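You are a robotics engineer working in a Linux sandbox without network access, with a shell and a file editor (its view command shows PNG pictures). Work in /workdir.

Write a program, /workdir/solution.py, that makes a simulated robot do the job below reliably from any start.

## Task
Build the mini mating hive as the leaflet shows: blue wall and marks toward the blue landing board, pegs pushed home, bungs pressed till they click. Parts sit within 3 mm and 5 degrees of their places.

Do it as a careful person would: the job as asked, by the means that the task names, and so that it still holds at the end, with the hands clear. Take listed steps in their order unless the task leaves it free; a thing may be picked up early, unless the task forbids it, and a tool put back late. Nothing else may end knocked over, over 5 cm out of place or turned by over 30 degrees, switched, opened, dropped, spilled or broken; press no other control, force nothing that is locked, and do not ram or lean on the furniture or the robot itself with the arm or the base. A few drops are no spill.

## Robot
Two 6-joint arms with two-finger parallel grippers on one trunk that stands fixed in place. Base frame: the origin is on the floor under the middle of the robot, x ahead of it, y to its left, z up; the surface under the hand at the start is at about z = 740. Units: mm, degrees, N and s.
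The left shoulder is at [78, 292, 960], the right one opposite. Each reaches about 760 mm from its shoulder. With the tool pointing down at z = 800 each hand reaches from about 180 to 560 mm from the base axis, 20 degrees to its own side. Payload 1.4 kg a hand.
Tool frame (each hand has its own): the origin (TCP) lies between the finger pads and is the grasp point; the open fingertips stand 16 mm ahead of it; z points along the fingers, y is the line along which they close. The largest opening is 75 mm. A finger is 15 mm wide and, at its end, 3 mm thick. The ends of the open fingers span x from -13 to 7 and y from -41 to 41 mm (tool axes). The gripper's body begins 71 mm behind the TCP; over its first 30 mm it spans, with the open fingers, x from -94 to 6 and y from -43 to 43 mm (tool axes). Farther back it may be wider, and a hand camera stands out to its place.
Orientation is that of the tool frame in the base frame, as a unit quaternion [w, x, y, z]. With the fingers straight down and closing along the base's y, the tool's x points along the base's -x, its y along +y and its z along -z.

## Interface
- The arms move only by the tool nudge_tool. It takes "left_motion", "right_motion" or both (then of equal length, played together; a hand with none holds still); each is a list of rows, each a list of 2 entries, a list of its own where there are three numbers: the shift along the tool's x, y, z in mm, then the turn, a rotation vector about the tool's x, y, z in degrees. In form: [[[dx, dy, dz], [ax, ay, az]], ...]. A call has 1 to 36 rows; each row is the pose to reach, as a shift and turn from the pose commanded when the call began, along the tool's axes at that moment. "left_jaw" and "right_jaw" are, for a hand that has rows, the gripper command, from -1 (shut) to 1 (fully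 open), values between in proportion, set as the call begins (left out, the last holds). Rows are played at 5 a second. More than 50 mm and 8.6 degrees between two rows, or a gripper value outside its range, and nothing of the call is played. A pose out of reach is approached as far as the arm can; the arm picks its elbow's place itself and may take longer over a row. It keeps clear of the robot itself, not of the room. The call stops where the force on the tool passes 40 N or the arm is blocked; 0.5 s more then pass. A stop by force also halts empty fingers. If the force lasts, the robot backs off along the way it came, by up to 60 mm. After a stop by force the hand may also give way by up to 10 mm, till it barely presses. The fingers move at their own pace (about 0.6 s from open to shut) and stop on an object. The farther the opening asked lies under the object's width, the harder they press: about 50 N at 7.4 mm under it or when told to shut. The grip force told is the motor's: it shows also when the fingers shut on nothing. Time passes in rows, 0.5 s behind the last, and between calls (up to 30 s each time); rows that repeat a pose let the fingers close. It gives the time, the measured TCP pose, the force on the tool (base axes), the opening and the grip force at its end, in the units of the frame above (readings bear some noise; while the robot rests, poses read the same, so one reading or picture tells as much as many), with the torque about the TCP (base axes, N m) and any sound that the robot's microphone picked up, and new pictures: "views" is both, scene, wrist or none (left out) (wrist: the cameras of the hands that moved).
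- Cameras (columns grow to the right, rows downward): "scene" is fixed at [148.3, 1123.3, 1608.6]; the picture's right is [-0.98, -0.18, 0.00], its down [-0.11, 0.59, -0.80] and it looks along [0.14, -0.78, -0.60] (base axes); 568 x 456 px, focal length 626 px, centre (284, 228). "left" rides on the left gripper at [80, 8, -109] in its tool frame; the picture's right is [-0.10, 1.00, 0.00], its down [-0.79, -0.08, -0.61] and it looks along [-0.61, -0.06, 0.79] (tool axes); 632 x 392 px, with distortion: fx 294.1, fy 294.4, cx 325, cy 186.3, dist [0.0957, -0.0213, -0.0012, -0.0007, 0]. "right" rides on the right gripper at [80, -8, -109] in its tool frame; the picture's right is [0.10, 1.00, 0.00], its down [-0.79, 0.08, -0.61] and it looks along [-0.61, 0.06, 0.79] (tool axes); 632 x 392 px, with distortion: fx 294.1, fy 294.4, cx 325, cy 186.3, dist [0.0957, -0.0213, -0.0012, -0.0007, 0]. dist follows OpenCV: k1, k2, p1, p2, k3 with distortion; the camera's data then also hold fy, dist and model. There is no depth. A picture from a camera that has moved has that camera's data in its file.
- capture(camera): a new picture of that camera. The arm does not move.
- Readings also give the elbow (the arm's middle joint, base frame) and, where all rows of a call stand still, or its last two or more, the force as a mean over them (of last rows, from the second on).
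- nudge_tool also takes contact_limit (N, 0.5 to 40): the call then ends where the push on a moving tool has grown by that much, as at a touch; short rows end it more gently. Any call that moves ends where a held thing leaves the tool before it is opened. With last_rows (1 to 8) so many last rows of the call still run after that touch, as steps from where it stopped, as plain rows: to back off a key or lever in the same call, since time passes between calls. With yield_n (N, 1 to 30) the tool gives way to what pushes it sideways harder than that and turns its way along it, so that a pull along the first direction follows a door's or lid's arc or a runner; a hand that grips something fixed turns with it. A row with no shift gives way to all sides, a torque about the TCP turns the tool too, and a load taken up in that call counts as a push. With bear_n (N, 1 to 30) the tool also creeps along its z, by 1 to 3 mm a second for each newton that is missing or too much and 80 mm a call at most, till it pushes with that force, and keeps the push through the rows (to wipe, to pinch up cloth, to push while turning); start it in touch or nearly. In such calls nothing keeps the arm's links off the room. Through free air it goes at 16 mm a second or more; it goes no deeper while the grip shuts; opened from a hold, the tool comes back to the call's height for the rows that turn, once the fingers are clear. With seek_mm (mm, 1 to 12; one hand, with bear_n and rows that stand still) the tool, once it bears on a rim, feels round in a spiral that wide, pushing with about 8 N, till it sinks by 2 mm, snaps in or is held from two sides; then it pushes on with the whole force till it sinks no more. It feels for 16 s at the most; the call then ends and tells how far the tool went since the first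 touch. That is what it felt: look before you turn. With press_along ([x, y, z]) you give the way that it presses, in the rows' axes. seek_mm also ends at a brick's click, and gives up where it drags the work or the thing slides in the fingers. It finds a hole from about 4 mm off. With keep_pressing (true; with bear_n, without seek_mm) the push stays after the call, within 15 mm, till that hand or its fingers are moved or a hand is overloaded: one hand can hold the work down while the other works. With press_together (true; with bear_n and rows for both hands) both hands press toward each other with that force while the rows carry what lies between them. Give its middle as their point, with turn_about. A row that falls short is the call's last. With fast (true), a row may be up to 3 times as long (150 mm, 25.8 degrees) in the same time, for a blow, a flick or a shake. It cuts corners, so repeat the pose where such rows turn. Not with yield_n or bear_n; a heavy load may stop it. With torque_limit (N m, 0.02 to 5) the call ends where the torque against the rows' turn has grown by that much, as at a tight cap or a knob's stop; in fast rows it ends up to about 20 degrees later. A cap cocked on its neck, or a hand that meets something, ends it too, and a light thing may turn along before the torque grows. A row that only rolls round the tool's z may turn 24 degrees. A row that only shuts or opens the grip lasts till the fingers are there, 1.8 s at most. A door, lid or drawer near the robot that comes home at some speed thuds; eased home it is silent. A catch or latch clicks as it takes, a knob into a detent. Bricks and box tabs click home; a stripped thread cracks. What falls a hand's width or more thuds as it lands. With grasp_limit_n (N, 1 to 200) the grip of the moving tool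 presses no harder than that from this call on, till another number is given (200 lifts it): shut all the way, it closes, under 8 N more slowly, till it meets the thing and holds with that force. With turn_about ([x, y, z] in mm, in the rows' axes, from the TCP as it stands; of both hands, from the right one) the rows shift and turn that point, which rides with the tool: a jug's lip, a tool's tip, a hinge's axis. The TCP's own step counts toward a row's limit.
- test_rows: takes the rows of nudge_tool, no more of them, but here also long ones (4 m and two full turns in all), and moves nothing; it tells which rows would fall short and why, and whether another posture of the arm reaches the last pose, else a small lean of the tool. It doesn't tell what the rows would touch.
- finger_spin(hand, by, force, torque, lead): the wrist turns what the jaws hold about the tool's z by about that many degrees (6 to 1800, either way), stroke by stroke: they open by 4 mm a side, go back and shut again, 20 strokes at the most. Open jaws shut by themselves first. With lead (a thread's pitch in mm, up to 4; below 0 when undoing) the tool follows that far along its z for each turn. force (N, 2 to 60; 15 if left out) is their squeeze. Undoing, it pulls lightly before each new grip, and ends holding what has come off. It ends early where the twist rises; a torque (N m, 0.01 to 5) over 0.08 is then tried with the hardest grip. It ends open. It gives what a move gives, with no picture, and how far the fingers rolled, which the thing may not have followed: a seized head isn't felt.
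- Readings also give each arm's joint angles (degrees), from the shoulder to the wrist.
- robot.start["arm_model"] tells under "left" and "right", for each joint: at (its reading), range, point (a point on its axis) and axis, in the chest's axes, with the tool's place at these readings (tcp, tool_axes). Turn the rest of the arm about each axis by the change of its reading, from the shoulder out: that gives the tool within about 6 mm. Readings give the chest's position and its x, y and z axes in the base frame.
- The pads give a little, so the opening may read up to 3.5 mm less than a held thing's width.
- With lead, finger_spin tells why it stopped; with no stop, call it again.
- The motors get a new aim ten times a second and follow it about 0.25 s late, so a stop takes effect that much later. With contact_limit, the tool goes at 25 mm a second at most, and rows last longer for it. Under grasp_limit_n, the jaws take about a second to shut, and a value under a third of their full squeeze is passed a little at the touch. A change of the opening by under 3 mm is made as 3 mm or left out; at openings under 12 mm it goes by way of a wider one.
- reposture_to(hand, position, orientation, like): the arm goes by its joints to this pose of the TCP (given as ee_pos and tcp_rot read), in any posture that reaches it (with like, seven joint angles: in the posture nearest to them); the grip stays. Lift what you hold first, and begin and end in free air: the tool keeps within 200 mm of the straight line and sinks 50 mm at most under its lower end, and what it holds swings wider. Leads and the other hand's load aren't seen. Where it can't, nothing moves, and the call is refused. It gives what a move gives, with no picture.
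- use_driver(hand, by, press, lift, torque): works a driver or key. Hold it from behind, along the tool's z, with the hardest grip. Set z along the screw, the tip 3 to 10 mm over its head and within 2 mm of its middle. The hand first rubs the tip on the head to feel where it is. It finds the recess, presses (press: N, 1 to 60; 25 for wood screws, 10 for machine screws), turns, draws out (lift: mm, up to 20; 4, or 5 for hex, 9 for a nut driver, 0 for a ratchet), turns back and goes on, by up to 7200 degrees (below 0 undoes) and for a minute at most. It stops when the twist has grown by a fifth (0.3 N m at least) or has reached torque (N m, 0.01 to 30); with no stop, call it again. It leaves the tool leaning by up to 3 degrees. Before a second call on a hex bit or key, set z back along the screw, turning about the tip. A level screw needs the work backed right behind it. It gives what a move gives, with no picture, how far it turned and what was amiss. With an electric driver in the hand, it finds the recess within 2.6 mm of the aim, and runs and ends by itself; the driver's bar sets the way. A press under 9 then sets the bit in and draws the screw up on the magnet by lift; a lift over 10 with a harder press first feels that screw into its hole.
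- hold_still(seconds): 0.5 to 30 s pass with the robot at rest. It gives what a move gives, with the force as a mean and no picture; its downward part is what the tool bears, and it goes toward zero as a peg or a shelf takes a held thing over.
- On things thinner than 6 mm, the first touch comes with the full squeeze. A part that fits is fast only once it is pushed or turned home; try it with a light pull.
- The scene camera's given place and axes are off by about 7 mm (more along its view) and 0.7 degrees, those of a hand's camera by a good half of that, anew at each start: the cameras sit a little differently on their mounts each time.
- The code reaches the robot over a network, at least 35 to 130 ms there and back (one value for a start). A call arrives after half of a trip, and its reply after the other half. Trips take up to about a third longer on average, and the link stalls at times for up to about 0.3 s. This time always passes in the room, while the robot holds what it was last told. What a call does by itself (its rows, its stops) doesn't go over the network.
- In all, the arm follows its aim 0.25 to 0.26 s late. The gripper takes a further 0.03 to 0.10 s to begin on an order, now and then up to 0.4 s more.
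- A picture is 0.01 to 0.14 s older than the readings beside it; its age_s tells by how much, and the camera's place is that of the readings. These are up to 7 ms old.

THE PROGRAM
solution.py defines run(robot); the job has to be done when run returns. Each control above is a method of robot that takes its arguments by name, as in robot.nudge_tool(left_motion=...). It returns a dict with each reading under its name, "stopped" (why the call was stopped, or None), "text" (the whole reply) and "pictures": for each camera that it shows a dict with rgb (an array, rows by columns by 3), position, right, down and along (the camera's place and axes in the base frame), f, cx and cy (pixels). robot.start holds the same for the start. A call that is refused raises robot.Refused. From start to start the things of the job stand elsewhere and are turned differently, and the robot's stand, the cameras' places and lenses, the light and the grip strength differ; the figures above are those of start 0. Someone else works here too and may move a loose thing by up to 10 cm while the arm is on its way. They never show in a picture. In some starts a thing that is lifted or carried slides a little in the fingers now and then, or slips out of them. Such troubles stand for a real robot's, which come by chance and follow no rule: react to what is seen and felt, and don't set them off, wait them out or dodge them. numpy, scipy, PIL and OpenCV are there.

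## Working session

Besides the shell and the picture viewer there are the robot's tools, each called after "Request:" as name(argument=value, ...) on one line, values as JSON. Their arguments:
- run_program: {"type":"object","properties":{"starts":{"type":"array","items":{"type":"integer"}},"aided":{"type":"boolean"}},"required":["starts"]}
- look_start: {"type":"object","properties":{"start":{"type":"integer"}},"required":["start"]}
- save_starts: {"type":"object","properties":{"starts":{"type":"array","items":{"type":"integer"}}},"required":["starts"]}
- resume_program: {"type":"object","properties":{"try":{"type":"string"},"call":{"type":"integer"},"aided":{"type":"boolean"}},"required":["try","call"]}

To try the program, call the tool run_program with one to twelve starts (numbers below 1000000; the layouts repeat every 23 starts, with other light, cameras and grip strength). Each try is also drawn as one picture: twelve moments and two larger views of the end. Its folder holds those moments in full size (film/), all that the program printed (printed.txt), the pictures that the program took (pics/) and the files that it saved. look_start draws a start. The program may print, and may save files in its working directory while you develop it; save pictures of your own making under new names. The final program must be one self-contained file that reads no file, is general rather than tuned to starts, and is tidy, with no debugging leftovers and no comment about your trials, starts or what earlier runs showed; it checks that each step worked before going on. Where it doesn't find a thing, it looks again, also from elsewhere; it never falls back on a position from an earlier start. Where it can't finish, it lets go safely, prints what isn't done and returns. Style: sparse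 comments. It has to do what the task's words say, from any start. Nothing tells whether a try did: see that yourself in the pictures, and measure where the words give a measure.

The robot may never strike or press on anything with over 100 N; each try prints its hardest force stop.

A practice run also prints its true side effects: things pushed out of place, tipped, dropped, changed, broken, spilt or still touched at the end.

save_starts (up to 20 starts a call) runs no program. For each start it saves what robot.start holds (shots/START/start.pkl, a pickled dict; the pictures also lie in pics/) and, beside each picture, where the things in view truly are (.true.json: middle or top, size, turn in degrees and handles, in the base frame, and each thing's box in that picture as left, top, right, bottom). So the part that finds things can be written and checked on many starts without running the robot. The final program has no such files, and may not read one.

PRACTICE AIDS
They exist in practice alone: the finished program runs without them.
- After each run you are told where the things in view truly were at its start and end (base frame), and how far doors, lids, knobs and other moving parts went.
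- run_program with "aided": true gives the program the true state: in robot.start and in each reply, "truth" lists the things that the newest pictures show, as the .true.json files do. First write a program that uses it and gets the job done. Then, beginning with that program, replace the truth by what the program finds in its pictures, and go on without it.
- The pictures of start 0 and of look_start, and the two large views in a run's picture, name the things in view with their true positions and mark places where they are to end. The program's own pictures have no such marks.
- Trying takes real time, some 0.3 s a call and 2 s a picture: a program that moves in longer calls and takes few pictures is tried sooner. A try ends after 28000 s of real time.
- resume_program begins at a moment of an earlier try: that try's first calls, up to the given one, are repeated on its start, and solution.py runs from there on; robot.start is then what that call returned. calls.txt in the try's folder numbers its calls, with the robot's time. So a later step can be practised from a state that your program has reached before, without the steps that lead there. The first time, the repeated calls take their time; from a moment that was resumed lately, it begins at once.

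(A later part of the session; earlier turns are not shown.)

```bash
cd /workdir; cat src/a_geom.py src/b_shape.py src/c_parts.py
```

```text
"""Builds the mini mating hive with two arms and their hand cameras."""
import itertools

import cv2
import numpy as np
from scipy.spatial.transform import Rotation

cv2.setNumThreads(1)

# ---------------------------------------------------------------- geometry (mm, degrees)

RAD = np.pi / 180
TABLE_Z = 740.
UP = np.array([0., 0., 1.])
norm = np.linalg.norm


def unit(v):
    return np.asarray(v, float) / (norm(v) + 1e-12)


def skew(v):
    return np.array([[0, -v[2], v[1]], [v[2], 0, -v[0]], [-v[1], v[0], 0]])


def rot(v):
    return cv2.Rodrigues(np.array(v, float) * RAD)[0]


def rotvec(R):
    return Rotation.from_matrix(R).as_rotvec(degrees=True)


def rx(a):
    return rot([a, 0, 0])


def ry(a):
    return rot([0, a, 0])


def rz(a):
    return rot([0, 0, a])


def pose(p=(0, 0, 0), R=None):
    T = np.eye(4)
    T[:3, 3] = p
    if R is not None:
        T[:3, :3] = R
    return T


def inv(T):
    out = np.zeros_like(T)
    out[..., :3, :3] = np.swapaxes(T[..., :3, :3], -1, -2)
    out[..., :3, 3] = -(out[..., :3, :3] @ T[..., :3, 3:])[..., 0]
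    out[..., 3, 3] = 1
    return out


def apply(T, points):
    return np.asarray(points) @ T[:3, :3].T + T[:3, 3]


def twist(x):
    return pose(x[:3], rot(x[3:]))


def untwist(T):
    return np.r_[T[:3, 3], rotvec(T[:3, :3])]


def adjoint(T):
    A = np.zeros((6, 6))
    A[:3, :3] = A[3:, 3:] = T[:3, :3]
    A[:3, 3:] = skew(T[:3, 3]) @ T[:3, :3] * RAD
    return A


def gap(A, B):
    d = untwist(inv(A) @ B)
    return norm(d[:3]), norm(d[3:])


def blend(A, B, share):
    return A @ twist(untwist(inv(A) @ B) * share)


def heading(v):
    return np.arctan2(v[1], v[0]) / RAD


def quaternion_matrix(q):
    return Rotation.from_quat([q[1], q[2], q[3], q[0]]).as_matrix()


# ---------------------------------------------------------------- kinematics (side: left 1, right -1)

DOWN = np.diag([-1., 1., -1.])
Q_MIN = np.array([-148., -88, 2, -88, 2, -118])
Q_MAX = np.array([173., 118, 175, 88, 178, 118])
UPPER_ARM, FOREARM, FOREARM_ANGLE = 264., np.hypot(245, 60), heading([245, 60])
JOINT_AXES = [2, 1, 1, 1, 0, 2]
TOOL = pose([-44, 0, -166.3], DOWN)


def joint_signs(side):
    return np.array([-side, 1, 1, 1, side, side])


def links(side, q):
    """Frames of the six links and the tool, for one posture or an array of them."""
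    angles = (np.asarray(q, float) - [0, 0, 90, 90, 90, 0]) * joint_signs(side) * RAD
    shifts = [(60, 300 * side, 960), (20, 0, 0), (0, 0, UPPER_ARM), (245, 0, 60), (0, 0, -74), (0, 0, 0)]
    frames, T = [], np.eye(4)
    for j, (axis, shift) in enumerate(zip(JOINT_AXES, shifts)):
        step = np.empty(angles.shape[:-1] + (4, 4))
        step[...] = pose(shift)
        a, b = (axis + 1) % 3, (axis + 2) % 3
        step[..., a, a] = step[..., b, b] = np.cos(angles[..., j])
        step[..., b, a] = np.sin(angles[..., j])
        step[..., a, b] = -step[..., b, a]
        T = T @ step
        frames.append(T)
    return frames + [T @ TOOL]


def forward(side, q):
    return links(side, q)[-1]


def inverse(side, T):
    """Joint angles for one tool pose or an array of them; NaN where the arm is too short."""
    R = T[..., :3, :3]
    wrist = T[..., :3, 3] - 166.3 * R[..., 2] - 44 * R[..., 0] - [60, 300 * side, 960]
    turn = np.arctan2(wrist[..., 1], wrist[..., 0])
    c, s = np.cos(turn)[..., None], np.sin(turn)[..., None]
    M = R @ DOWN
    ahead, across = c * M[..., 0, :] + s * M[..., 1, :], c * M[..., 1, :] - s * M[..., 0, :]
    roll = -np.arcsin(np.clip(across[..., 2], -1, 1))
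    pitch = np.arctan2(ahead[..., 2], M[..., 2, 2])
    spin = np.arctan2(across[..., 0], across[..., 1])
    x = np.hypot(wrist[..., 0], wrist[..., 1]) - 20 + 74 * np.sin(pitch)
    z = wrist[..., 2] + 74 * np.cos(pitch)
    with np.errstate(invalid="ignore"):
        bend = np.arccos((x * x + z * z - UPPER_ARM ** 2 - FOREARM ** 2) / (2 * UPPER_ARM * FOREARM))
    shoulder = (np.arctan2(x, z) - np.arctan2(FOREARM * np.sin(bend), UPPER_ARM + FOREARM * np.cos(bend))) / RAD
    elbow = bend / RAD + FOREARM_ANGLE
    return np.stack([-side * turn / RAD, shoulder, elbow, pitch / RAD + 180 - shoulder - elbow,
                     90 + side * roll / RAD, side * spin / RAD], -1)


def joint_twists(side, q):
    """World twist for one degree of each joint, as columns."""
    frames = np.array(links(side, q)[:6])
    axes = frames[range(6), :3, JOINT_AXES] * joint_signs(side)[:, None]
    return np.vstack([np.cross(frames[:, :3, 3], axes).T * RAD, axes.T])


def camera_mount(side):
    right, along = unit([-.0972 * side, .9953, 0]), np.array([-.6096, -.0595 * side, .7905])
    along = unit(along - right * (right @ along))
    return pose([80.1, 8.1 * side, -108.7], np.c_[right, np.cross(along, right), along])


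# ---------------------------------------------------------------- shapes

AXIS_ORDER = {"z": [0, 1, 2], "y": [0, 2, 1], "x": [2, 0, 1]}


def rect(x0, x1, y0, y1):
    return [(x0, y0), (x1, y0), (x1, y1), (x0, y1)]


def ring(x, y, radius, n=20, start=0):
    return [(x + radius * np.cos(a), y + radius * np.sin(a)) for a in (start + np.arange(n) * 360 / n) * RAD]


def mirrored(half):
    return half + [(-a, b) for a, b in half[::-1]]


class Shape:
    """Coloured faces for the cameras and a few blocks for collision tests."""

    def __init__(self, outline_only=False):
        self.vertices, self.faces, self.edges, self.blocks = [], [], [], []
        self.outline_only = outline_only

    def add_loop(self, points, height, axis):
        first = len(self.vertices)
        self.vertices += [np.array([a, b, height], float)[AXIS_ORDER[axis]] for a, b in points]
        return list(range(first, len(self.vertices)))

    def add_face(self, loops, normal, colour, lift=0.):
        self.faces.append((loops, normal, colour, lift))
        return len(self.faces) - 1

    def prism(self, axis, h0, h1, outline, cap, side=None, holes=(), top=None):
        order, lower, upper = AXIS_ORDER[axis], [], []
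        bottom_face, top_face = self.add_face(lower, -UP[order], cap), self.add_face(upper, UP[order], cap)
        for k, points in enumerate([outline, *holes]):
            a, b = self.add_loop(points, h0, axis), self.add_loop(top if top and not k else points, h1, axis)
            lower.append(a)
            upper.append(b)
            P, V, walls = np.array(points, float), self.vertices, []
            outward = np.sign(np.sum(P[:, 0] * np.roll(P[:, 1], -1) - P[:, 1] * np.roll(P[:, 0], -1))) * (-1 if k else 1)
            for i in range(len(P)):
                j = (i + 1) % len(P)
                normal = unit(skew(V[a[j]] - V[a[i]]) @ (V[b[i]] - V[a[i]]))
                normal *= outward * np.sign(normal @ np.array([P[j, 1] - P[i, 1], P[i, 0] - P[j, 0], 0])[order])
                walls.append(self.add_face([[a[i], a[j], b[j], b[i]]], normal, side or cap))
                self.edges += [(a[i], a[j], bottom_face, walls[i]), (b[i], b[j], top_face, walls[i])]
            self.edges += [(a[i], b[i], walls[i - 1], walls[i]) for i in range(len(P))]
        return self

    def block(self, x0, x1, y0, y1, z0, z1):
        self.blocks.append([(x0 + x1) / 2, (y0 + y1) / 2, (z0 + z1) / 2, abs(x1 - x0) / 2, abs(y1 - y0) / 2, abs(z1 - z0) / 2])
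        return self

    def box(self, x0, x1, y0, y1, z0, z1, cap, side=None):
        return self.prism("z", z0, z1, rect(x0, x1, y0, y1), cap, side).block(x0, x1, y0, y1, z0, z1)

    def mark(self, axis, height, sign, points, colour):
        loop = self.add_loop(points, height, axis)
        face = self.add_face([loop], sign * UP[AXIS_ORDER[axis]], colour, .2)
        self.edges += [(loop[i - 1], loop[i], face, face) for i in range(len(loop))]
        return self

    def done(self):
        self.vertices, self.edges, self.blocks = np.array(self.vertices), np.array(self.edges), np.array(self.blocks)
        self.normals, self.colours, self.lifts = (np.array([f[k] for f in self.faces], float) for k in (1, 2, 3))
        self.anchors = self.vertices[[f[0][0][0] for f in self.faces]]
        self.corners = np.concatenate([f[0][0] for f in self.faces])
        self.first_corners = np.cumsum([0] + [len(f[0][0]) for f in self.faces[:-1]])
        a, b = self.edges[:, 2], self.edges[:, 3]
        self.rounded = ((self.normals[a] * self.normals[b]).sum(1) > .9) & (a != b)
        self.centre = (self.vertices.min(0) + self.vertices.max(0)) / 2
        self.radius = norm(self.vertices - self.centre, axis=1).max()
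        return self


TABLE, DARK = (128, 82, 55), (45, 43, 44)
# z, back x, inner y, outer y
FINGER = [(16, -5.8, 0, 3.1), (-8.3, -24, 0, 6.8), (-37.2, -50.9, 2, 18.6), (-48.8, -80, 2.5, 23.5), (-62.4, -88, 2.5, 23.6)]


def gripper_shape(side, opening):
    shape, half = Shape(outline_only=True), opening / 2
    for sign in (1, -1):
        cuts = [rect(6.5, back, sign * (half + inner), sign * (half + outer)) for _, back, inner, outer in FINGER]
        for k in range(len(FINGER) - 1):
            shape.prism("z", FINGER[k + 1][0], FINGER[k][0], cuts[k + 1], DARK, top=cuts[k])
    shape.box(-6.5, 6.5, side * (half - 35.1), side * (half + 23.6), -69.7, -62.9, DARK)
    shape.box(-60, 6.5, side * (half + 2.5), side * (half + 23.6), -69.7, -62.4, DARK)
    return shape.box(-85, -3, -38.6, 38.6, -100, -68.5, DARK).done()

PLY, BURNT, RACK, PINE = (228, 200, 170), (45, 30, 22), (185, 130, 85), (235, 220, 175)
BLUE, GREEN, ORANGE, YELLOW, WHITE = (60, 120, 200), (50, 125, 60), (190, 100, 25), (230, 200, 55), (215, 213, 210)
RED, BRICK, STEEL, GLASS, BLACK, WAX = (205, 50, 48), (195, 90, 60), (100, 100, 102), (112, 110, 102), (38, 38, 40), (180, 140, 35)


def floor_shape():
    slots = [rect(x0, x1, y - 2.8, y + 2.8) for x0, x1 in ((-78.4, -41.6), (8.6, 31.4)) for y in (60, -60)]
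    outline, shape = rect(-125, 125, -85, 85), Shape()
    shape.prism("z", 10, 15, outline, PLY, BURNT, slots + [rect(-74.8, 26.8, -35.8, 35.8), rect(58.25, 98.75, -41.75, 41.75)])
    shape.prism("z", 0, 10, outline, PLY, BURNT, slots + [rect(-66, 18, -27, 27)])
    shape.block(-125, -66, -85, 85, 0, 15).block(18, 125, -85, 85, 0, 15).block(-66, 18, 27, 85, 0, 15).block(-66, 18, -85, -27, 0, 15)
    return shape.box(-150, -125, -45, 45, 0, 15, BLUE, BURNT).done()


def cut(x, half, z0, z1, flare, depth):
    """Outline of a slot from its mouth at z0 to z1, from low x to high x."""
    neck = z0 + np.sign(z1 - z0) * depth
    return [(x - half - flare, z0), (x - half, neck), (x - half, z1), (x + half, z1), (x + half, neck), (x + half + flare, z0)]


def long_wall_shape(L=118., b=14., H=114., s0=-102.5, s1=54.5, s2=102.5, sw=2.8, sz=64., sf=2., sd=4., n0=-75., npitch=34., nw=6.8, nz=107., nf=2., nd=3., tw=18., tw2=11., tf=2., td=4.):
    top = cut(s0, sw, H, sz, sf, sd) + [p for k in range(4) for p in cut(n0 + npitch * k, nw, H, nz, nf, nd)] + cut(s1, sw, H, sz, sf, sd) + cut(s2, sw, H, sz, sf, sd)
    tabs = [p for x, w in ((20, tw2), (-60, tw)) for p in ((x + w, b), (x + w, td), (x + w - tf, 0), (x - w + tf, 0), (x - w, td), (x - w, b))]
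    return Shape().prism("y", -2.5, 2.5, [(-L, b), (-L, H), *top, (L, H), (L, b), *tabs], PLY, BURNT).block(-L, L, -2.5, 2.5, b, H).block(-78, 31, -2.5, 2.5, 0, b).done()


def end_wall_shape(colour=BLUE, L=75.5, H=100., sx=60., sw=2.8, sz=50., sf=2., sd=8., tw=14., tz=123., tf=3., td=4., hw=5.5, h0=107., h1=114., ew=13., ez=14., r0=16., r1=29., r2=20.5, rz0=0., rz1=50., ry0=6.5, ry1=9.5):
    slots = cut(-sx, sw, 0, sz, sf, sd), cut(sx, sw, 0, sz, sf, sd)
    outline = [(-L, H), (-L, 0), *slots[0], (-ew, 0), (-ew, ez), (ew, ez), (ew, 0), *slots[1], (L, 0), (L, H), *mirrored([(tw, H), (tw, tz - td), (tw - tf, tz)])]
    shape = Shape().prism("y", -2.5, 2.5, outline, colour, BURNT, [rect(-hw, hw, h0, h1)])
    for s in (1, -1):
        shape.prism("z", rz0, rz1, [(s * x, y) for x, y in ((r2, -2.5), (r1, -2.5), (r1, -ry1), (r0, -ry1), (r0, -ry0), (r2, -ry0))], PLY)
    return shape.block(-L, L, -2.5, 2.5, 0, H).block(-tw, tw, -2.5, 2.5, H, tz).block(-r1, r1, -ry1, -2.5, 0, rz1).done()


def partition_shape(L=75.5, H=100., sx=60., sw=2.8, sz=50., sf=2., sd=8., x0=4., x1=43., z0=63., dz=10., hz=2.):
    outline = [(-L, H), (-L, 0), *cut(-sx, sw, 0, sz, sf, sd), *cut(sx, sw, 0, sz, sf, sd), (L, 0), (L, H)]
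    gaps = [rect(s * x0, s * x1, z0 + dz * k - hz, z0 + dz * k + hz) for s in (1, -1) for k in range(3)]
    return Shape().prism("y", -2.5, 2.5, outline, ORANGE, BURNT, gaps).block(-L, L, -2.5, 2.5, 0, H).done()


def screen_shape(L=50., W=35., t=3.5, fl=25., fw=3.75, H=20., x0=-39., dx=6., sw=1.2, y0=8., y1=26.):
    gaps = [rect(x0 + dx * k - sw, x0 + dx * k + sw, s * y0, s * y1) for k in range(14) for s in (1, -1)]
    shape = Shape().prism("z", 0, t, rect(-L, L, -W, W), STEEL, holes=gaps).block(-L, L, -W, W, 0, t)
    return shape.box(-fl, fl, -fw, fw, t, H, STEEL).done()


def cup_shape(L=41., W=19.5, H=97., t=2., L0=41., W0=19.5):
    return Shape().prism("z", 0, H, rect(-L0, L0, -W0, W0), WHITE, holes=[rect(t - L, L - t, t - W, W - t)], top=rect(-L, L, -W, W)).block(-L, L, -W, W, 0, H).done()


def ladder_shape(L=36., W=15., t=3., pl=33., pw=2., H=99.):
    return Shape().box(-L, L, -W, W, 0, t, BLACK).box(-pl, pl, -pw, pw, t, H, BLACK).done()


def frame_shape(L=56.5, W=9., z0=64., H=76., ll=65.5, lw=6., lz=70., s0=45., s1=51., sw=8., bz=5., cw=1.):
    shape = Shape().box(-L, L, -W, W, z0, H, PINE).box(-s0, s0, -sw, sw, 0, bz, PINE).box(-s0, s0, -cw, cw, bz, z0, WAX)
    for s in (1, -1):
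        shape.box(s * L, s * ll, -lw, lw, lz, H, PINE).box(s * s0, s * s1, -sw, sw, 0, z0, PINE)
    return shape.done()


def slide_shape(colour=YELLOW, W=20., t=1.75, H=96., c=3., cz=3., kw=7., kd=18., k0=80., k1=96.):
    shape = Shape().prism("y", -t, t, mirrored([(W - c, 0), (W, cz), (W, H)]), colour).block(-W, W, -t, t, 0, H)
    return shape.box(-kw, kw, -kd, -t, k0, k1, colour).done()


def cover_shape(L=113., W=67.5, t=3., sx=102.5, sw=3.2, sl=14.7, x0=-58., x1=74., y1=30., R=14., r=10.5, H=23., hx=-92., hy=-45., hr=15.):
    shape = Shape().prism("z", 0, t, rect(-L, L, -W, W), GLASS, holes=[rect(x - sw, x + sw, -sl, sl) for x in (-sx, sx)]).block(-L, L, -W, W, 0, t)
    for x, y in ((x0, 0), (x1, y1)):
        shape.prism("z", t, H, ring(x, y, R), WHITE, GLASS, [ring(x, y, r)]).block(x - R, x + R, y - R, y + R, t, H)
    return shape.mark("z", t, 1, ring(hx, hy, hr, 6), BLUE).done()


def lid_shape(L=125., W=75., t=5., sx=102.5, sw=3.2, sl=14.7, x0=-58., x1=74., y1=30., r=15.6, hc=2., hl=25., hw=7., H=27., hx=-92., hy=-45., hr=15.):
    holes = [rect(x - sw, x + sw, -sl, sl) for x in (-sx, sx)] + [ring(x0, 0, r), ring(x1, y1, r)]
    shape = Shape().prism("z", 0, t, rect(-L, L, -W, W), PLY, BURNT, holes).block(-L, L, -W, W, 0, t)
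    return shape.box(hc - hl, hc + hl, -hw, hw, t, H, BRICK).mark("z", t, 1, ring(hx, hy, hr, 6), BLUE).done()


def peg_shape(hl=12., hw=9., H=22., tl=20., tw=5., tn=13., te=2.8, z0=.5, z1=5.):
    shape = Shape().prism("z", z0, z1, [(0, -tw), (tn, -tw), (tl, -te), (tl, te), (tn, tw), (0, tw)], BRICK).block(0, tl, -tw, tw, z0, z1)
    return shape.box(-hl, 0, -hw, hw, 0, H, BRICK).done()


def bung_shape(R=16., H=14., r0=9., r1=8., S=15.):
    shape = Shape().prism("z", 0, H, ring(0, 0, R), RED).prism("z", -S, 0, ring(0, 0, r1), RED, top=ring(0, 0, r0))
    return shape.block(-R, R, -R, R, 0, H).block(-r0, r0, -r0, r0, -S, 0).done()
```

```bash
cd /workdir; cat src/d_view.py src/e_world.py src/z_log.py src/t6.py
```

```text
# ---------------------------------------------------------------- pictures

def features(rgb):
    total = rgb.sum(-1, keepdims=True)
    return np.concatenate([2.2 * np.sqrt(total / 765 + .01), -3 * np.diff(rgb, axis=-1) / (total + 45)], -1).astype(np.float32)


def sample(image, uv):
    uv = np.asarray(uv, np.float32)
    return cv2.remap(image, uv[..., 0], uv[..., 1], cv2.INTER_LINEAR, borderMode=cv2.BORDER_REPLICATE)


class Edges:
    """Points along the visible edges of a shape, with the colours expected on their two sides."""

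    def __init__(self, **columns):
        self.__dict__.update(columns)

    def only(self, keep):
        return Edges(**{name: column[keep] for name, column in self.__dict__.items()})

    def __len__(self):
        return len(self.points)


class View:
    """An undistorted picture. Shapes are given to it as (shape, pose in the camera's frame)."""

    def __init__(self, picture):
        self.h, self.w = picture["rgb"].shape[:2]
        self.f, self.c = picture["f"], np.array([picture["cx"], picture["cy"]])
        lens = np.array([[self.f, 0, self.c[0]], [0, picture.get("fy", self.f), self.c[1]], [0, 0, 1]])
        ideal = np.array([[self.f, 0, self.c[0]], [0, self.f, self.c[1]], [0, 0, 1]])
        distortion = np.array(picture.get("dist", np.zeros(5)), float)
        mx, my = cv2.initUndistortRectifyMap(lens, distortion, None, ideal, (self.w, self.h), cv2.CV_32FC1)
        self.rgb = cv2.remap(picture["rgb"], mx, my, cv2.INTER_CUBIC, borderMode=cv2.BORDER_REPLICATE)
        self.valid = (mx > 1) & (mx < self.w - 2) & (my > 1) & (my < self.h - 2)
        self.light = cv2.GaussianBlur(cv2.LUT(self.rgb, (255 * np.linspace(0, 1, 256) ** 2.2).astype(np.float32)), (0, 0), .6)
        U, _, V = np.linalg.svd(np.c_[picture["right"], picture["down"], picture["along"]])
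        self.camera = pose(picture["position"], U @ V)

    def pixels(self, P):
        return P[..., :2] / np.maximum(P[..., 2:], 1) * self.f + self.c

    def rays(self, uv):
        uv = np.asarray(uv, float)
        return np.concatenate([(uv - self.c) / self.f, np.ones(uv.shape[:-1] + (1,))], -1)

    def may_show(self, shape, T):
        x, y, z = apply(T, shape.centre)
        return abs(x) < 1.1 * z + 1.5 * shape.radius and abs(y) < .7 * z + 1.25 * shape.radius

    def render(self, items):
        """Inverse depth and face number of each pixel."""
        depth, face = np.zeros((self.h, self.w), np.float32), np.full((self.h, self.w), -1, np.int32)
        xs = ((np.arange(self.w) - self.c[0]) / self.f).astype(np.float32)
        ys = ((np.arange(self.h) - self.c[1]) / self.f).astype(np.float32)[:, None]
        first = 0
        for shape, T in items:
            P, N = apply(T, shape.vertices), shape.normals @ T[:3, :3].T
            offset = (N * apply(T, shape.anchors)).sum(1) + shape.lifts
            fixed = np.round(np.clip(self.pixels(P), -9000, 9000) * 16).astype(np.int32)
            low = np.maximum(np.minimum.reduceat(fixed[shape.corners], shape.first_corners) // 16, 0)
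            high = np.minimum(np.maximum.reduceat(fixed[shape.corners], shape.first_corners) // 16 + 2, (self.w, self.h))
            nearest = np.minimum.reduceat(P[shape.corners, 2], shape.first_corners)
            for k in np.flatnonzero((offset < -.3) & (high > low).all(1) & (nearest > 5)).tolist():
                (x0, y0), (x1, y1) = low[k].tolist(), high[k].tolist()
                mask = np.zeros((y1 - y0, x1 - x0), np.uint8)
                cv2.fillPoly(mask, [fixed[loop] for loop in shape.faces[k][0]], 1, shift=4, offset=(-16 * x0, -16 * y0))
                a, b, c = (N[k] / offset[k]).tolist()
                plane = np.minimum(a * xs[x0:x1] + (b * ys[y0:y1] + c), 1 / (float(nearest[k]) - .5))
                mask = mask.view(bool) & (plane > depth[y0:y1, x0:x1])
                np.copyto(depth[y0:y1, x0:x1], plane, where=mask)
                np.copyto(face[y0:y1, x0:x1], first + k, where=mask)
            first += len(shape.faces)
        return depth, face

    def edges(self, items, wanted, up, spacing=4.):
        _, face = self.render(items)
        normals = np.vstack([s.normals @ T[:3, :3].T for s, T in items] + [up])
        offsets = (normals * np.vstack([apply(T, s.anchors) for s, T in items] + [-1e6 * up])).sum(1)
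        colours = np.vstack([s.colours for s, _ in items] + [TABLE])
        looks = features(colours * (.74 + .26 * normals @ up)[:, None])
        first, found = np.cumsum([0] + [len(s.faces) for s, _ in items]), []
        for k in wanted:
            shape, T = items[k]
            P, E = apply(T, shape.vertices), shape.edges
            front = offsets[first[k]:first[k + 1]] < 0
            shown = np.where(shape.rounded, front[E[:, 2]] ^ front[E[:, 3]], front[E[:, 2]] | front[E[:, 3]])
            index = np.flatnonzero(shown & (P[E[:, :2], 2] > 12).all(1))
            along = self.pixels(P[E[index, 1]]) - self.pixels(P[E[index, 0]])
            length = norm(along, axis=1) + 1e-9
            count = np.where(length > 1.5, np.clip(np.round(length / spacing), 1, 200), 0).astype(int)
            j = np.repeat(np.arange(len(index)), count)
            share = (np.arange(len(j)) - np.repeat(np.cumsum(count) - count, count) + .5) / count[j]
            points = shape.vertices[E[index[j], 0]] * (1 - share[:, None]) + shape.vertices[E[index[j], 1]] * share[:, None]
            e = Edges(points=points, uv=self.pixels(apply(T, points)), index=index[j], share=share,
                      normal=(along / length[:, None])[j, ::-1] * [1, -1])
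            e = e.only(((e.uv > 4) & (e.uv < (self.w - 5, self.h - 5))).all(1))
            Q, clear, own, beside = apply(T, e.points), np.ones(len(e), bool), np.zeros(len(e), bool), []
            for step in (-1.7, 1.7):
                x, y = np.round(e.uv + step * e.normal).astype(int).T
                i = face[y, x]
                adjacent = (i[:, None] == first[k] + E[e.index, 2:]).any(1)
                height = (normals[i] * Q).sum(1) - offsets[i]
                own |= adjacent | ((abs(height) < 1.5) & (i >= first[k]) & (i < first[k + 1]))
                clear &= self.valid[y, x] & (adjacent | (height > -.6))
                beside.append(i)
            a, b = beside
            e.before, e.after, e.alike = looks[a], looks[b], (colours[a] == colours[b]).all(1)
            e.inside = np.stack([(i >= first[k]) & (i < first[k + 1]) for i in beside], 1)
            flat = ((normals[a] * normals[b]).sum(1) > .9) | shape.outline_only
            found.append(e.only(clear & own & ~(e.alike & flat)))
        return found

    def scan(self, e, reach):
        """Across each edge point: offsets, how well the colour step there fits, and where steps peak."""
        offsets = np.arange(-reach - 1.5, reach + 1.6, .5)
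        line = e.uv[:, None] + offsets[None, :, None] * e.normal[:, None]
        light = sum(sample(self.light, line + s * (e.normal[:, None, ::-1] * [1, -1])) for s in (-1.2, 0, 1.2)) / 3
        slope = norm(light[:, 4:] - light[:, :-4], axis=2)
        look = features(255 * (light / 255) ** (1 / 2.2))
        step, expected = (look[:, 4:] - look[:, :-4])[:, 1:-1], e.after - e.before
        size = norm(expected, axis=1, keepdims=True)
        fit = np.where(e.alike[:, None] | (size < .25), .6 * norm(step, axis=2),
                       np.maximum((step * (expected / (size + 1e-6))[:, None]).sum(2), 0))
        a, b, c = slope[:, :-2], slope[:, 1:-1], slope[:, 2:]
        peak = (b >= a) & (b > c) & (fit > .05)
        return offsets[3:-3] + .25 * np.clip((a - c) / np.minimum(a - 2 * b + c, -1e-6), -1, 1), peak * fit / (fit + .25)

    def jacobian(self, e, T):
        """Pixel motion across the edges for a twist of the shape in its own frame."""
        Q = apply(T, e.points)
        G = np.c_[e.normal, -(e.normal * Q[:, :2]).sum(1) / Q[:, 2]] * (self.f / Q[:, 2:]) @ T[:3, :3]
        return np.c_[G, np.cross(e.points, G) * RAD]


def nearest_steps(scan, expected, spread):
    places, strength = scan
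    score = strength * np.exp(-.5 * ((places - expected[:, None]) / np.reshape(spread, (-1, 1))) ** 2)
    rows, best = np.arange(len(places)), score.argmax(1)
    return places[rows, best], np.where(score[rows, best] > .01, strength[rows, best], 0)


# ---------------------------------------------------------------- what is known: a Kalman filter over arms and parts

class Body:
    """A part. Its pose is kept relative to a parent: the room (None), a hand or another part."""

    def __init__(self, world, name, shape, T, spread, parent=None):
        self.world, self.name, self.shape, self.parent = world, name, shape, parent
        self.local = T if parent is None else inv(parent.T) @ T
        self.slot = world.allot(6)
        self.loosen(spread)
        world.bodies.append(self)

    @property
    def T(self):
        return self.local if self.parent is None else self.parent.T @ self.local

    def jacobian(self):
        J = np.zeros((6, len(self.world.P))) if self.parent is None else self.parent.jacobian()
        J[:, self.slot] += adjoint(self.T)
        return J

    def loosen(self, spread, axes=None):
        """Adds uncertainty along the given axes (the room's by default), about the body's origin."""
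        A = np.kron(np.eye(2), self.T[:3, :3].T @ (np.eye(3) if axes is None else axes))
        self.world.P[self.slot, self.slot] += A @ np.diag(np.square(spread)) @ A.T

    def attach(self, parent):
        T, J, P = self.T, self.jacobian(), self.world.P
        F = np.eye(len(P))
        F[self.slot] = adjoint(inv(T)) @ (J if parent is None else J - parent.jacobian())
        self.world.P = F @ P @ F.T
        self.parent, self.local = parent, T if parent is None else inv(parent.T) @ T

    def reset(self, T, spread, parent=None):
        self.parent, self.local = parent, T if parent is None else inv(parent.T) @ T
        self.world.P[self.slot] = self.world.P[:, self.slot] = 0
        self.loosen(spread)


class ArmModel:
    """Where a hand and its camera truly are, given the motor readings."""
    OFFSET, BASE, PLAY, MOUNT, DRIFT = (slice(k, k + 6) for k in range(0, 30, 6))
    DRIFT_SPREAD = np.array([.07, .06, .06, .1, .1, .12])

    def __init__(self, world, name):
        self.world, self.name, self.side = world, name, 1 if name == "left" else -1
        self.slot, self.origin = world.allot(30), pose([60, 300 * self.side, 960])
        self.errors = np.r_[np.zeros(6), 0, 0, -2, 0, -.6, 0, -.15, -.04, -.03, -.08, -.1, -.14, np.zeros(12)]
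        spread = np.r_[.8, .9, 1.2, 3.5, 2, 2.5, 5, 5, 4, .5, .5, .2, [.05] * 6, 2.5, 2.5, 4.5, .3, .3, .3, self.DRIFT_SPREAD]
        usual, mix = np.array([15., 20, 85, 75, 90, 15]), np.eye(30)
        mix[6:9, :6] = -(adjoint(pose(-forward(self.side, usual)[:3, 3])) @ joint_twists(self.side, usual))[:3]
        world.P[self.slot, self.slot] = mix @ np.diag(spread ** 2) @ mix.T
        self.q, self.play, self.opening, self.cached = None, np.zeros(6), 75., None

    def read(self, reply):
        q = np.delete(reply[self.name + "_joint angles"], 2)
        T = pose(reply[self.name + "_ee_pos"], quaternion_matrix(reply[self.name + "_tcp_rot"]))
        J = adjoint(inv(T)) @ joint_twists(self.side, q)
        weight = 1 / np.square([.12, .12, .12, .06, .06, .06])
        q = q + np.linalg.solve(J.T * weight @ J + np.eye(6) / .04 ** 2, J.T @ (weight * untwist(inv(forward(self.side, q)) @ T)))
        if self.q is not None:
            moved = np.where(abs(q - self.q) > .04, q - self.q, 0)
            self.play = np.clip(self.play + moved / .15, -1, 1)
            kept = np.exp(-abs(moved) / 30 - .1 * moved.any())
            drift = np.arange(len(self.world.P))[self.slot][self.DRIFT]
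            self.errors[self.DRIFT] *= kept
            self.world.P[drift] *= kept[:, None]
            self.world.P[:, drift] *= kept
            self.world.P[drift, drift] += (1 - kept ** 2) * self.DRIFT_SPREAD ** 2
        self.q, self.opening, self.cached = q, reply[self.name + "_gripper_width"], None

    def true_angles(self, q, play):
        e, pitch, roll = self.errors, (q[..., 1:4].sum(-1) - 180) * RAD, (q[..., 4] - 90) * RAD
        q = q + e[self.OFFSET] + e[self.PLAY] * play + e[self.DRIFT]
        q[..., 3] -= np.sin(pitch) * (.35 + .25 * np.cos(roll))
        q[..., 4] -= np.sin(roll) * np.cos(pitch) * .28
        return q

    def base(self):
        return self.origin @ twist(self.errors[self.BASE]) @ inv(self.origin)

    def tool_at(self, q, play=0):
        return self.base() @ forward(self.side, self.true_angles(q, play))

    def angles_for(self, T, play=0):
        """Motor angles that truly bring the tool to T."""
        goal = inverse(self.side, inv(self.base()) @ T)
        q = goal - self.errors[self.OFFSET]
        return q + goal - self.true_angles(q, play)

    @property
    def T(self):
        if self.cached is None:
            self.cached = self.tool_at(self.q, self.play)
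        return self.cached

    def mount(self):
        return camera_mount(self.side) @ twist(self.errors[self.MOUNT])

    def camera(self):
        return self.T @ self.mount()

    def jacobian(self, of_camera=False):
        J, own = np.zeros((6, len(self.world.P))), np.zeros((6, 30))
        own[:, self.OFFSET] = own[:, self.DRIFT] = adjoint(self.base()) @ joint_twists(self.side, self.true_angles(self.q, self.play))
        own[:, self.PLAY] = own[:, self.OFFSET] * self.play
        own[:, self.BASE] = adjoint(self.origin)
        if of_camera:
            own[:, self.MOUNT] = adjoint(self.camera())
        J[:, self.slot] = own
        return J

    @property
    def shape(self):
        return gripper_shape(self.side, self.opening)


class World:
    SLACK = np.square([.1, .1, .1, .05, .05, .05])

    def __init__(self):
        self.P, self.bodies, self.arms = np.zeros((0, 0)), [], []

    def allot(self, size):
        self.P = np.pad(self.P, (0, size))
        return slice(len(self.P) - size, len(self.P))

    def state(self):
        return [a.errors.copy() for a in self.arms], [b.local for b in self.bodies]

    def set_state(self, state, change):
        for arm, errors in zip(self.arms, state[0]):
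            arm.errors, arm.cached = errors + change[arm.slot], None
        for body, local in zip(self.bodies, state[1]):
            body.local = local @ twist(change[body.slot])

    def constrain(self, A, values, spread):
        """Takes in that A @ (change of state) should be these values."""
        PA = self.P @ A.T
        gain = PA @ np.linalg.inv(A @ PA + np.diag(np.square(spread)))
        self.set_state(self.state(), gain @ values)
        self.P = self.P - gain @ PA.T

    def in_view(self, arm, view):
        eye = inv(arm.camera())
        return [thing for thing in self.arms + self.bodies if view.may_show(thing.shape, eye @ thing.T)]

    def observe(self, arm, view, wanted=None, least=.45):
        """Fits the filter to the edges in a picture. Returns (share of edges found, their number) for each thing."""
        things, start = self.in_view(arm, view), self.state()
        shapes = [thing.shape for thing in things]
        wanted = [t for t in things if (t in self.bodies if wanted is None else t in wanted)]
        result, used = {}, list(wanted)
        while used:
            scores, change, shrink = self.fit_edges(arm, view, things, shapes, used, start)
            result.update(scores)
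            wrong = [t for t in used if scores[t][0] < least and scores[t][1] >= 8]
            if not wrong:
                self.P = self.P - shrink
                self.P = (self.P + self.P.T) / 2
                break
            used = [t for t in used if t not in wrong]
            self.set_state(start, 0 * change)
        return result

    def fit_edges(self, arm, view, things, shapes, used, start):
        n, change, slack = 6 * len(used), np.zeros(len(self.P)), np.zeros(6 * len(used))
        belief, limit = None, 30.
        while True:
            eye, J = inv(arm.camera()), arm.jacobian(of_camera=True)
            A = np.vstack([adjoint(inv(t.T)) @ (t.jacobian() - J) for t in used])
            prior = A @ self.P @ A.T + np.diag(np.tile(self.SLACK, len(used)))
            belief = prior if belief is None else belief
            items = [(shape, eye @ t.T) for shape, t in zip(shapes, things)]
            order, matches, widest = [things.index(t) for t in used], [], 0
            for k, e in enumerate(view.edges(items, order, eye[:3, 2], 6. if limit > 8 else 4.)):
                part = slice(6 * k, 6 * k + 6)
                if len(e) >= 8:
                    j = view.jacobian(e, items[order[k]][1])
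                    spread = np.clip(1.5 * np.sqrt(((j @ belief[part, part]) * j).sum(1)), 1.2, limit / 2)
                    widest = max(widest, np.median(spread))
                    matches.append((used[k], part, j, spread, view.scan(e, np.ceil(2 * np.percentile(spread, 80)))))
            here = A @ change
            y, scores = here + slack, {t: (0., 0) for t in used}
            for narrowing in (1., .7, .5, .35):
                H, b = np.zeros((n, n)), np.zeros(n)
                for thing, part, j, spread, scan in matches:
                    expected = j @ (y - here)[part]
                    place, strength = nearest_steps(scan, expected, np.maximum(spread * narrowing, 1))
                    scale = np.maximum(spread * narrowing * .6, .45)
                    weight = strength / (scale ** 2 + (place - expected) ** 2) / 4
                    H[part, part], b[part] = j.T * weight @ j, j.T @ (weight * (place + j @ here[part]))
                    scores[thing] = (np.mean((abs(place - expected) < .9) & (strength > 0)), len(j))
                solver = np.linalg.inv(np.eye(n) + H @ prior)
                y = prior @ solver @ b
            change = self.P @ A.T @ solver @ b
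            slack = y - A @ change
            self.set_state(start, change)
            if widest < 1.6 and np.abs(y - here).max() < 1.5 or limit < 2.5:
                return scores, change, self.P @ A.T @ solver @ H @ A @ self.P
            belief, limit = 9 * prior @ solver + .1 * belief, min(limit, 2 * widest + 2) * .6

    def find_fingers(self, arm, view):
        """Corrects the camera's place on the hand from the outline of the fingers."""
        T, grid = inv(arm.mount()), np.arange(-13.5, 14, 1.5)
        e = view.edges([(arm.shape, T)], [0], -T[:3, 2], 6.)[0]
        dark = cv2.GaussianBlur(((view.rgb.max(2) < 80) & (np.ptp(view.rgb, axis=2) < 20)).astype(np.float32), (0, 0), 2)
        shifts = np.array(list(itertools.product(grid, repeat=3)))
        uv, outward = view.pixels(apply(T, e.points) + shifts[:, None]), 3 * e.normal * np.where(e.inside[:, :1], 1, -1)
        best = shifts[(sample(dark, uv - outward) - sample(dark, uv + outward)).mean(1).argmax()]
        A = np.eye(len(self.P))[arm.slot][arm.MOUNT][:3]
        self.constrain(A, -best, [1.2, 1.2, 1.5])
        return self.observe(arm, view, [arm])[arm][0]


import pickle, time


class Logged:
    def __init__(self, robot):
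        self.robot, self.n, self.file, self.start = robot, 0, open("log.pk", "wb"), robot.start
        self.note("start", {}, robot.start)

    def note(self, name, kw, o):
        o = dict(o)
        o["pictures"] = {k: {a: b for a, b in p.items() if a != "rgb"} for k, p in o.get("pictures", {}).items()}
        o.update(n=self.n, call=name, kw=kw)
        pickle.dump(o, self.file)
        self.file.flush()

    def __getattr__(self, name):
        f = getattr(self.robot, name)
        if name == "Refused":
            return f

        def call(*a, **kw):
            o = f(*a, **kw)
            self.n += 1
            self.note(name, kw, o)
            return o
        return call
def ori(yaw=0,pitch=0,lean=0): return rz(yaw)@ry(-pitch)@rx(lean)@DOWN
def run(robot):
    robot=Logged(robot);W=World();AA=[ArmModel(W,'left'),ArmModel(W,'right')];o=robot.start
    for A in AA:A.read(o);A.c=A.q.copy()
    def play(cs,**kw):
        for A,c in zip(AA,cs):
            C=forward(A.side,A.c);rows=[untwist(inv(C)@forward(A.side,x)) for x in c];kw[A.name+'_motion']=[[r[:3].tolist(),r[3:].tolist()] for r in rows];A.c=np.array(c[-1])
        kw['left_motion']=kw['left_motion'];o=robot.nudge_tool(fast=True,**kw)
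        for A in AA:A.read(o)
    def go(Ts):
        play([[A.c+(inverse(A.side,T)-A.c)*min(k,14)/14 for k in range(1,17)] for A,T in zip(AA,Ts)])
    def band(A,q):
        r=np.hypot(*(links(A.side,q)[4][:2,3]-[60,300*A.side]));return np.array([.5,.0036*r,1.1,.7,.8,.8])
    rng=np.random.default_rng(1);R=[];sg=np.array([1,1,-1,1,1,1])
    go([pose([380,300,990],ori(20)),pose([380,-300,990],ori(0))])
    H=[pose([480,300,930],ori(70)),pose([380,-250,930],ori(0,15))];go(H)
    for trial in range(8):
      for k in (1.,1.4,1.8,2.3):
        gs=[inverse(A.side,pose(rng.uniform(-5,5,3))@h) for A,h in zip(AA,H)];bs=[band(A,g) for A,g in zip(AA,gs)];s=rng.choice([-1,1],6)
        play([[g+b*s*x for x in (1.2,2.2,2.2)] for g,b in zip(gs,bs)]);pre=[A.c-A.q for A in AA];e0=[A.q-g for A,g in zip(AA,gs)]
        last=(-1)**trial;am=[k*last*(-1)**i for i in range(13)]
        if trial>=4:am=am[:8]+[a*f for a,f in zip(am[8:],(.9,.8,.7,.55,.4))]
        play([[g+b*s]+[g]+[g+b*sg*a for a in am]+[g] for g,b in zip(gs,bs)])
        R.append((trial,k,s,bs,pre,e0,[A.q-g for A,g in zip(AA,gs)]))
    pickle.dump(R,open('R.pk','wb'))
```

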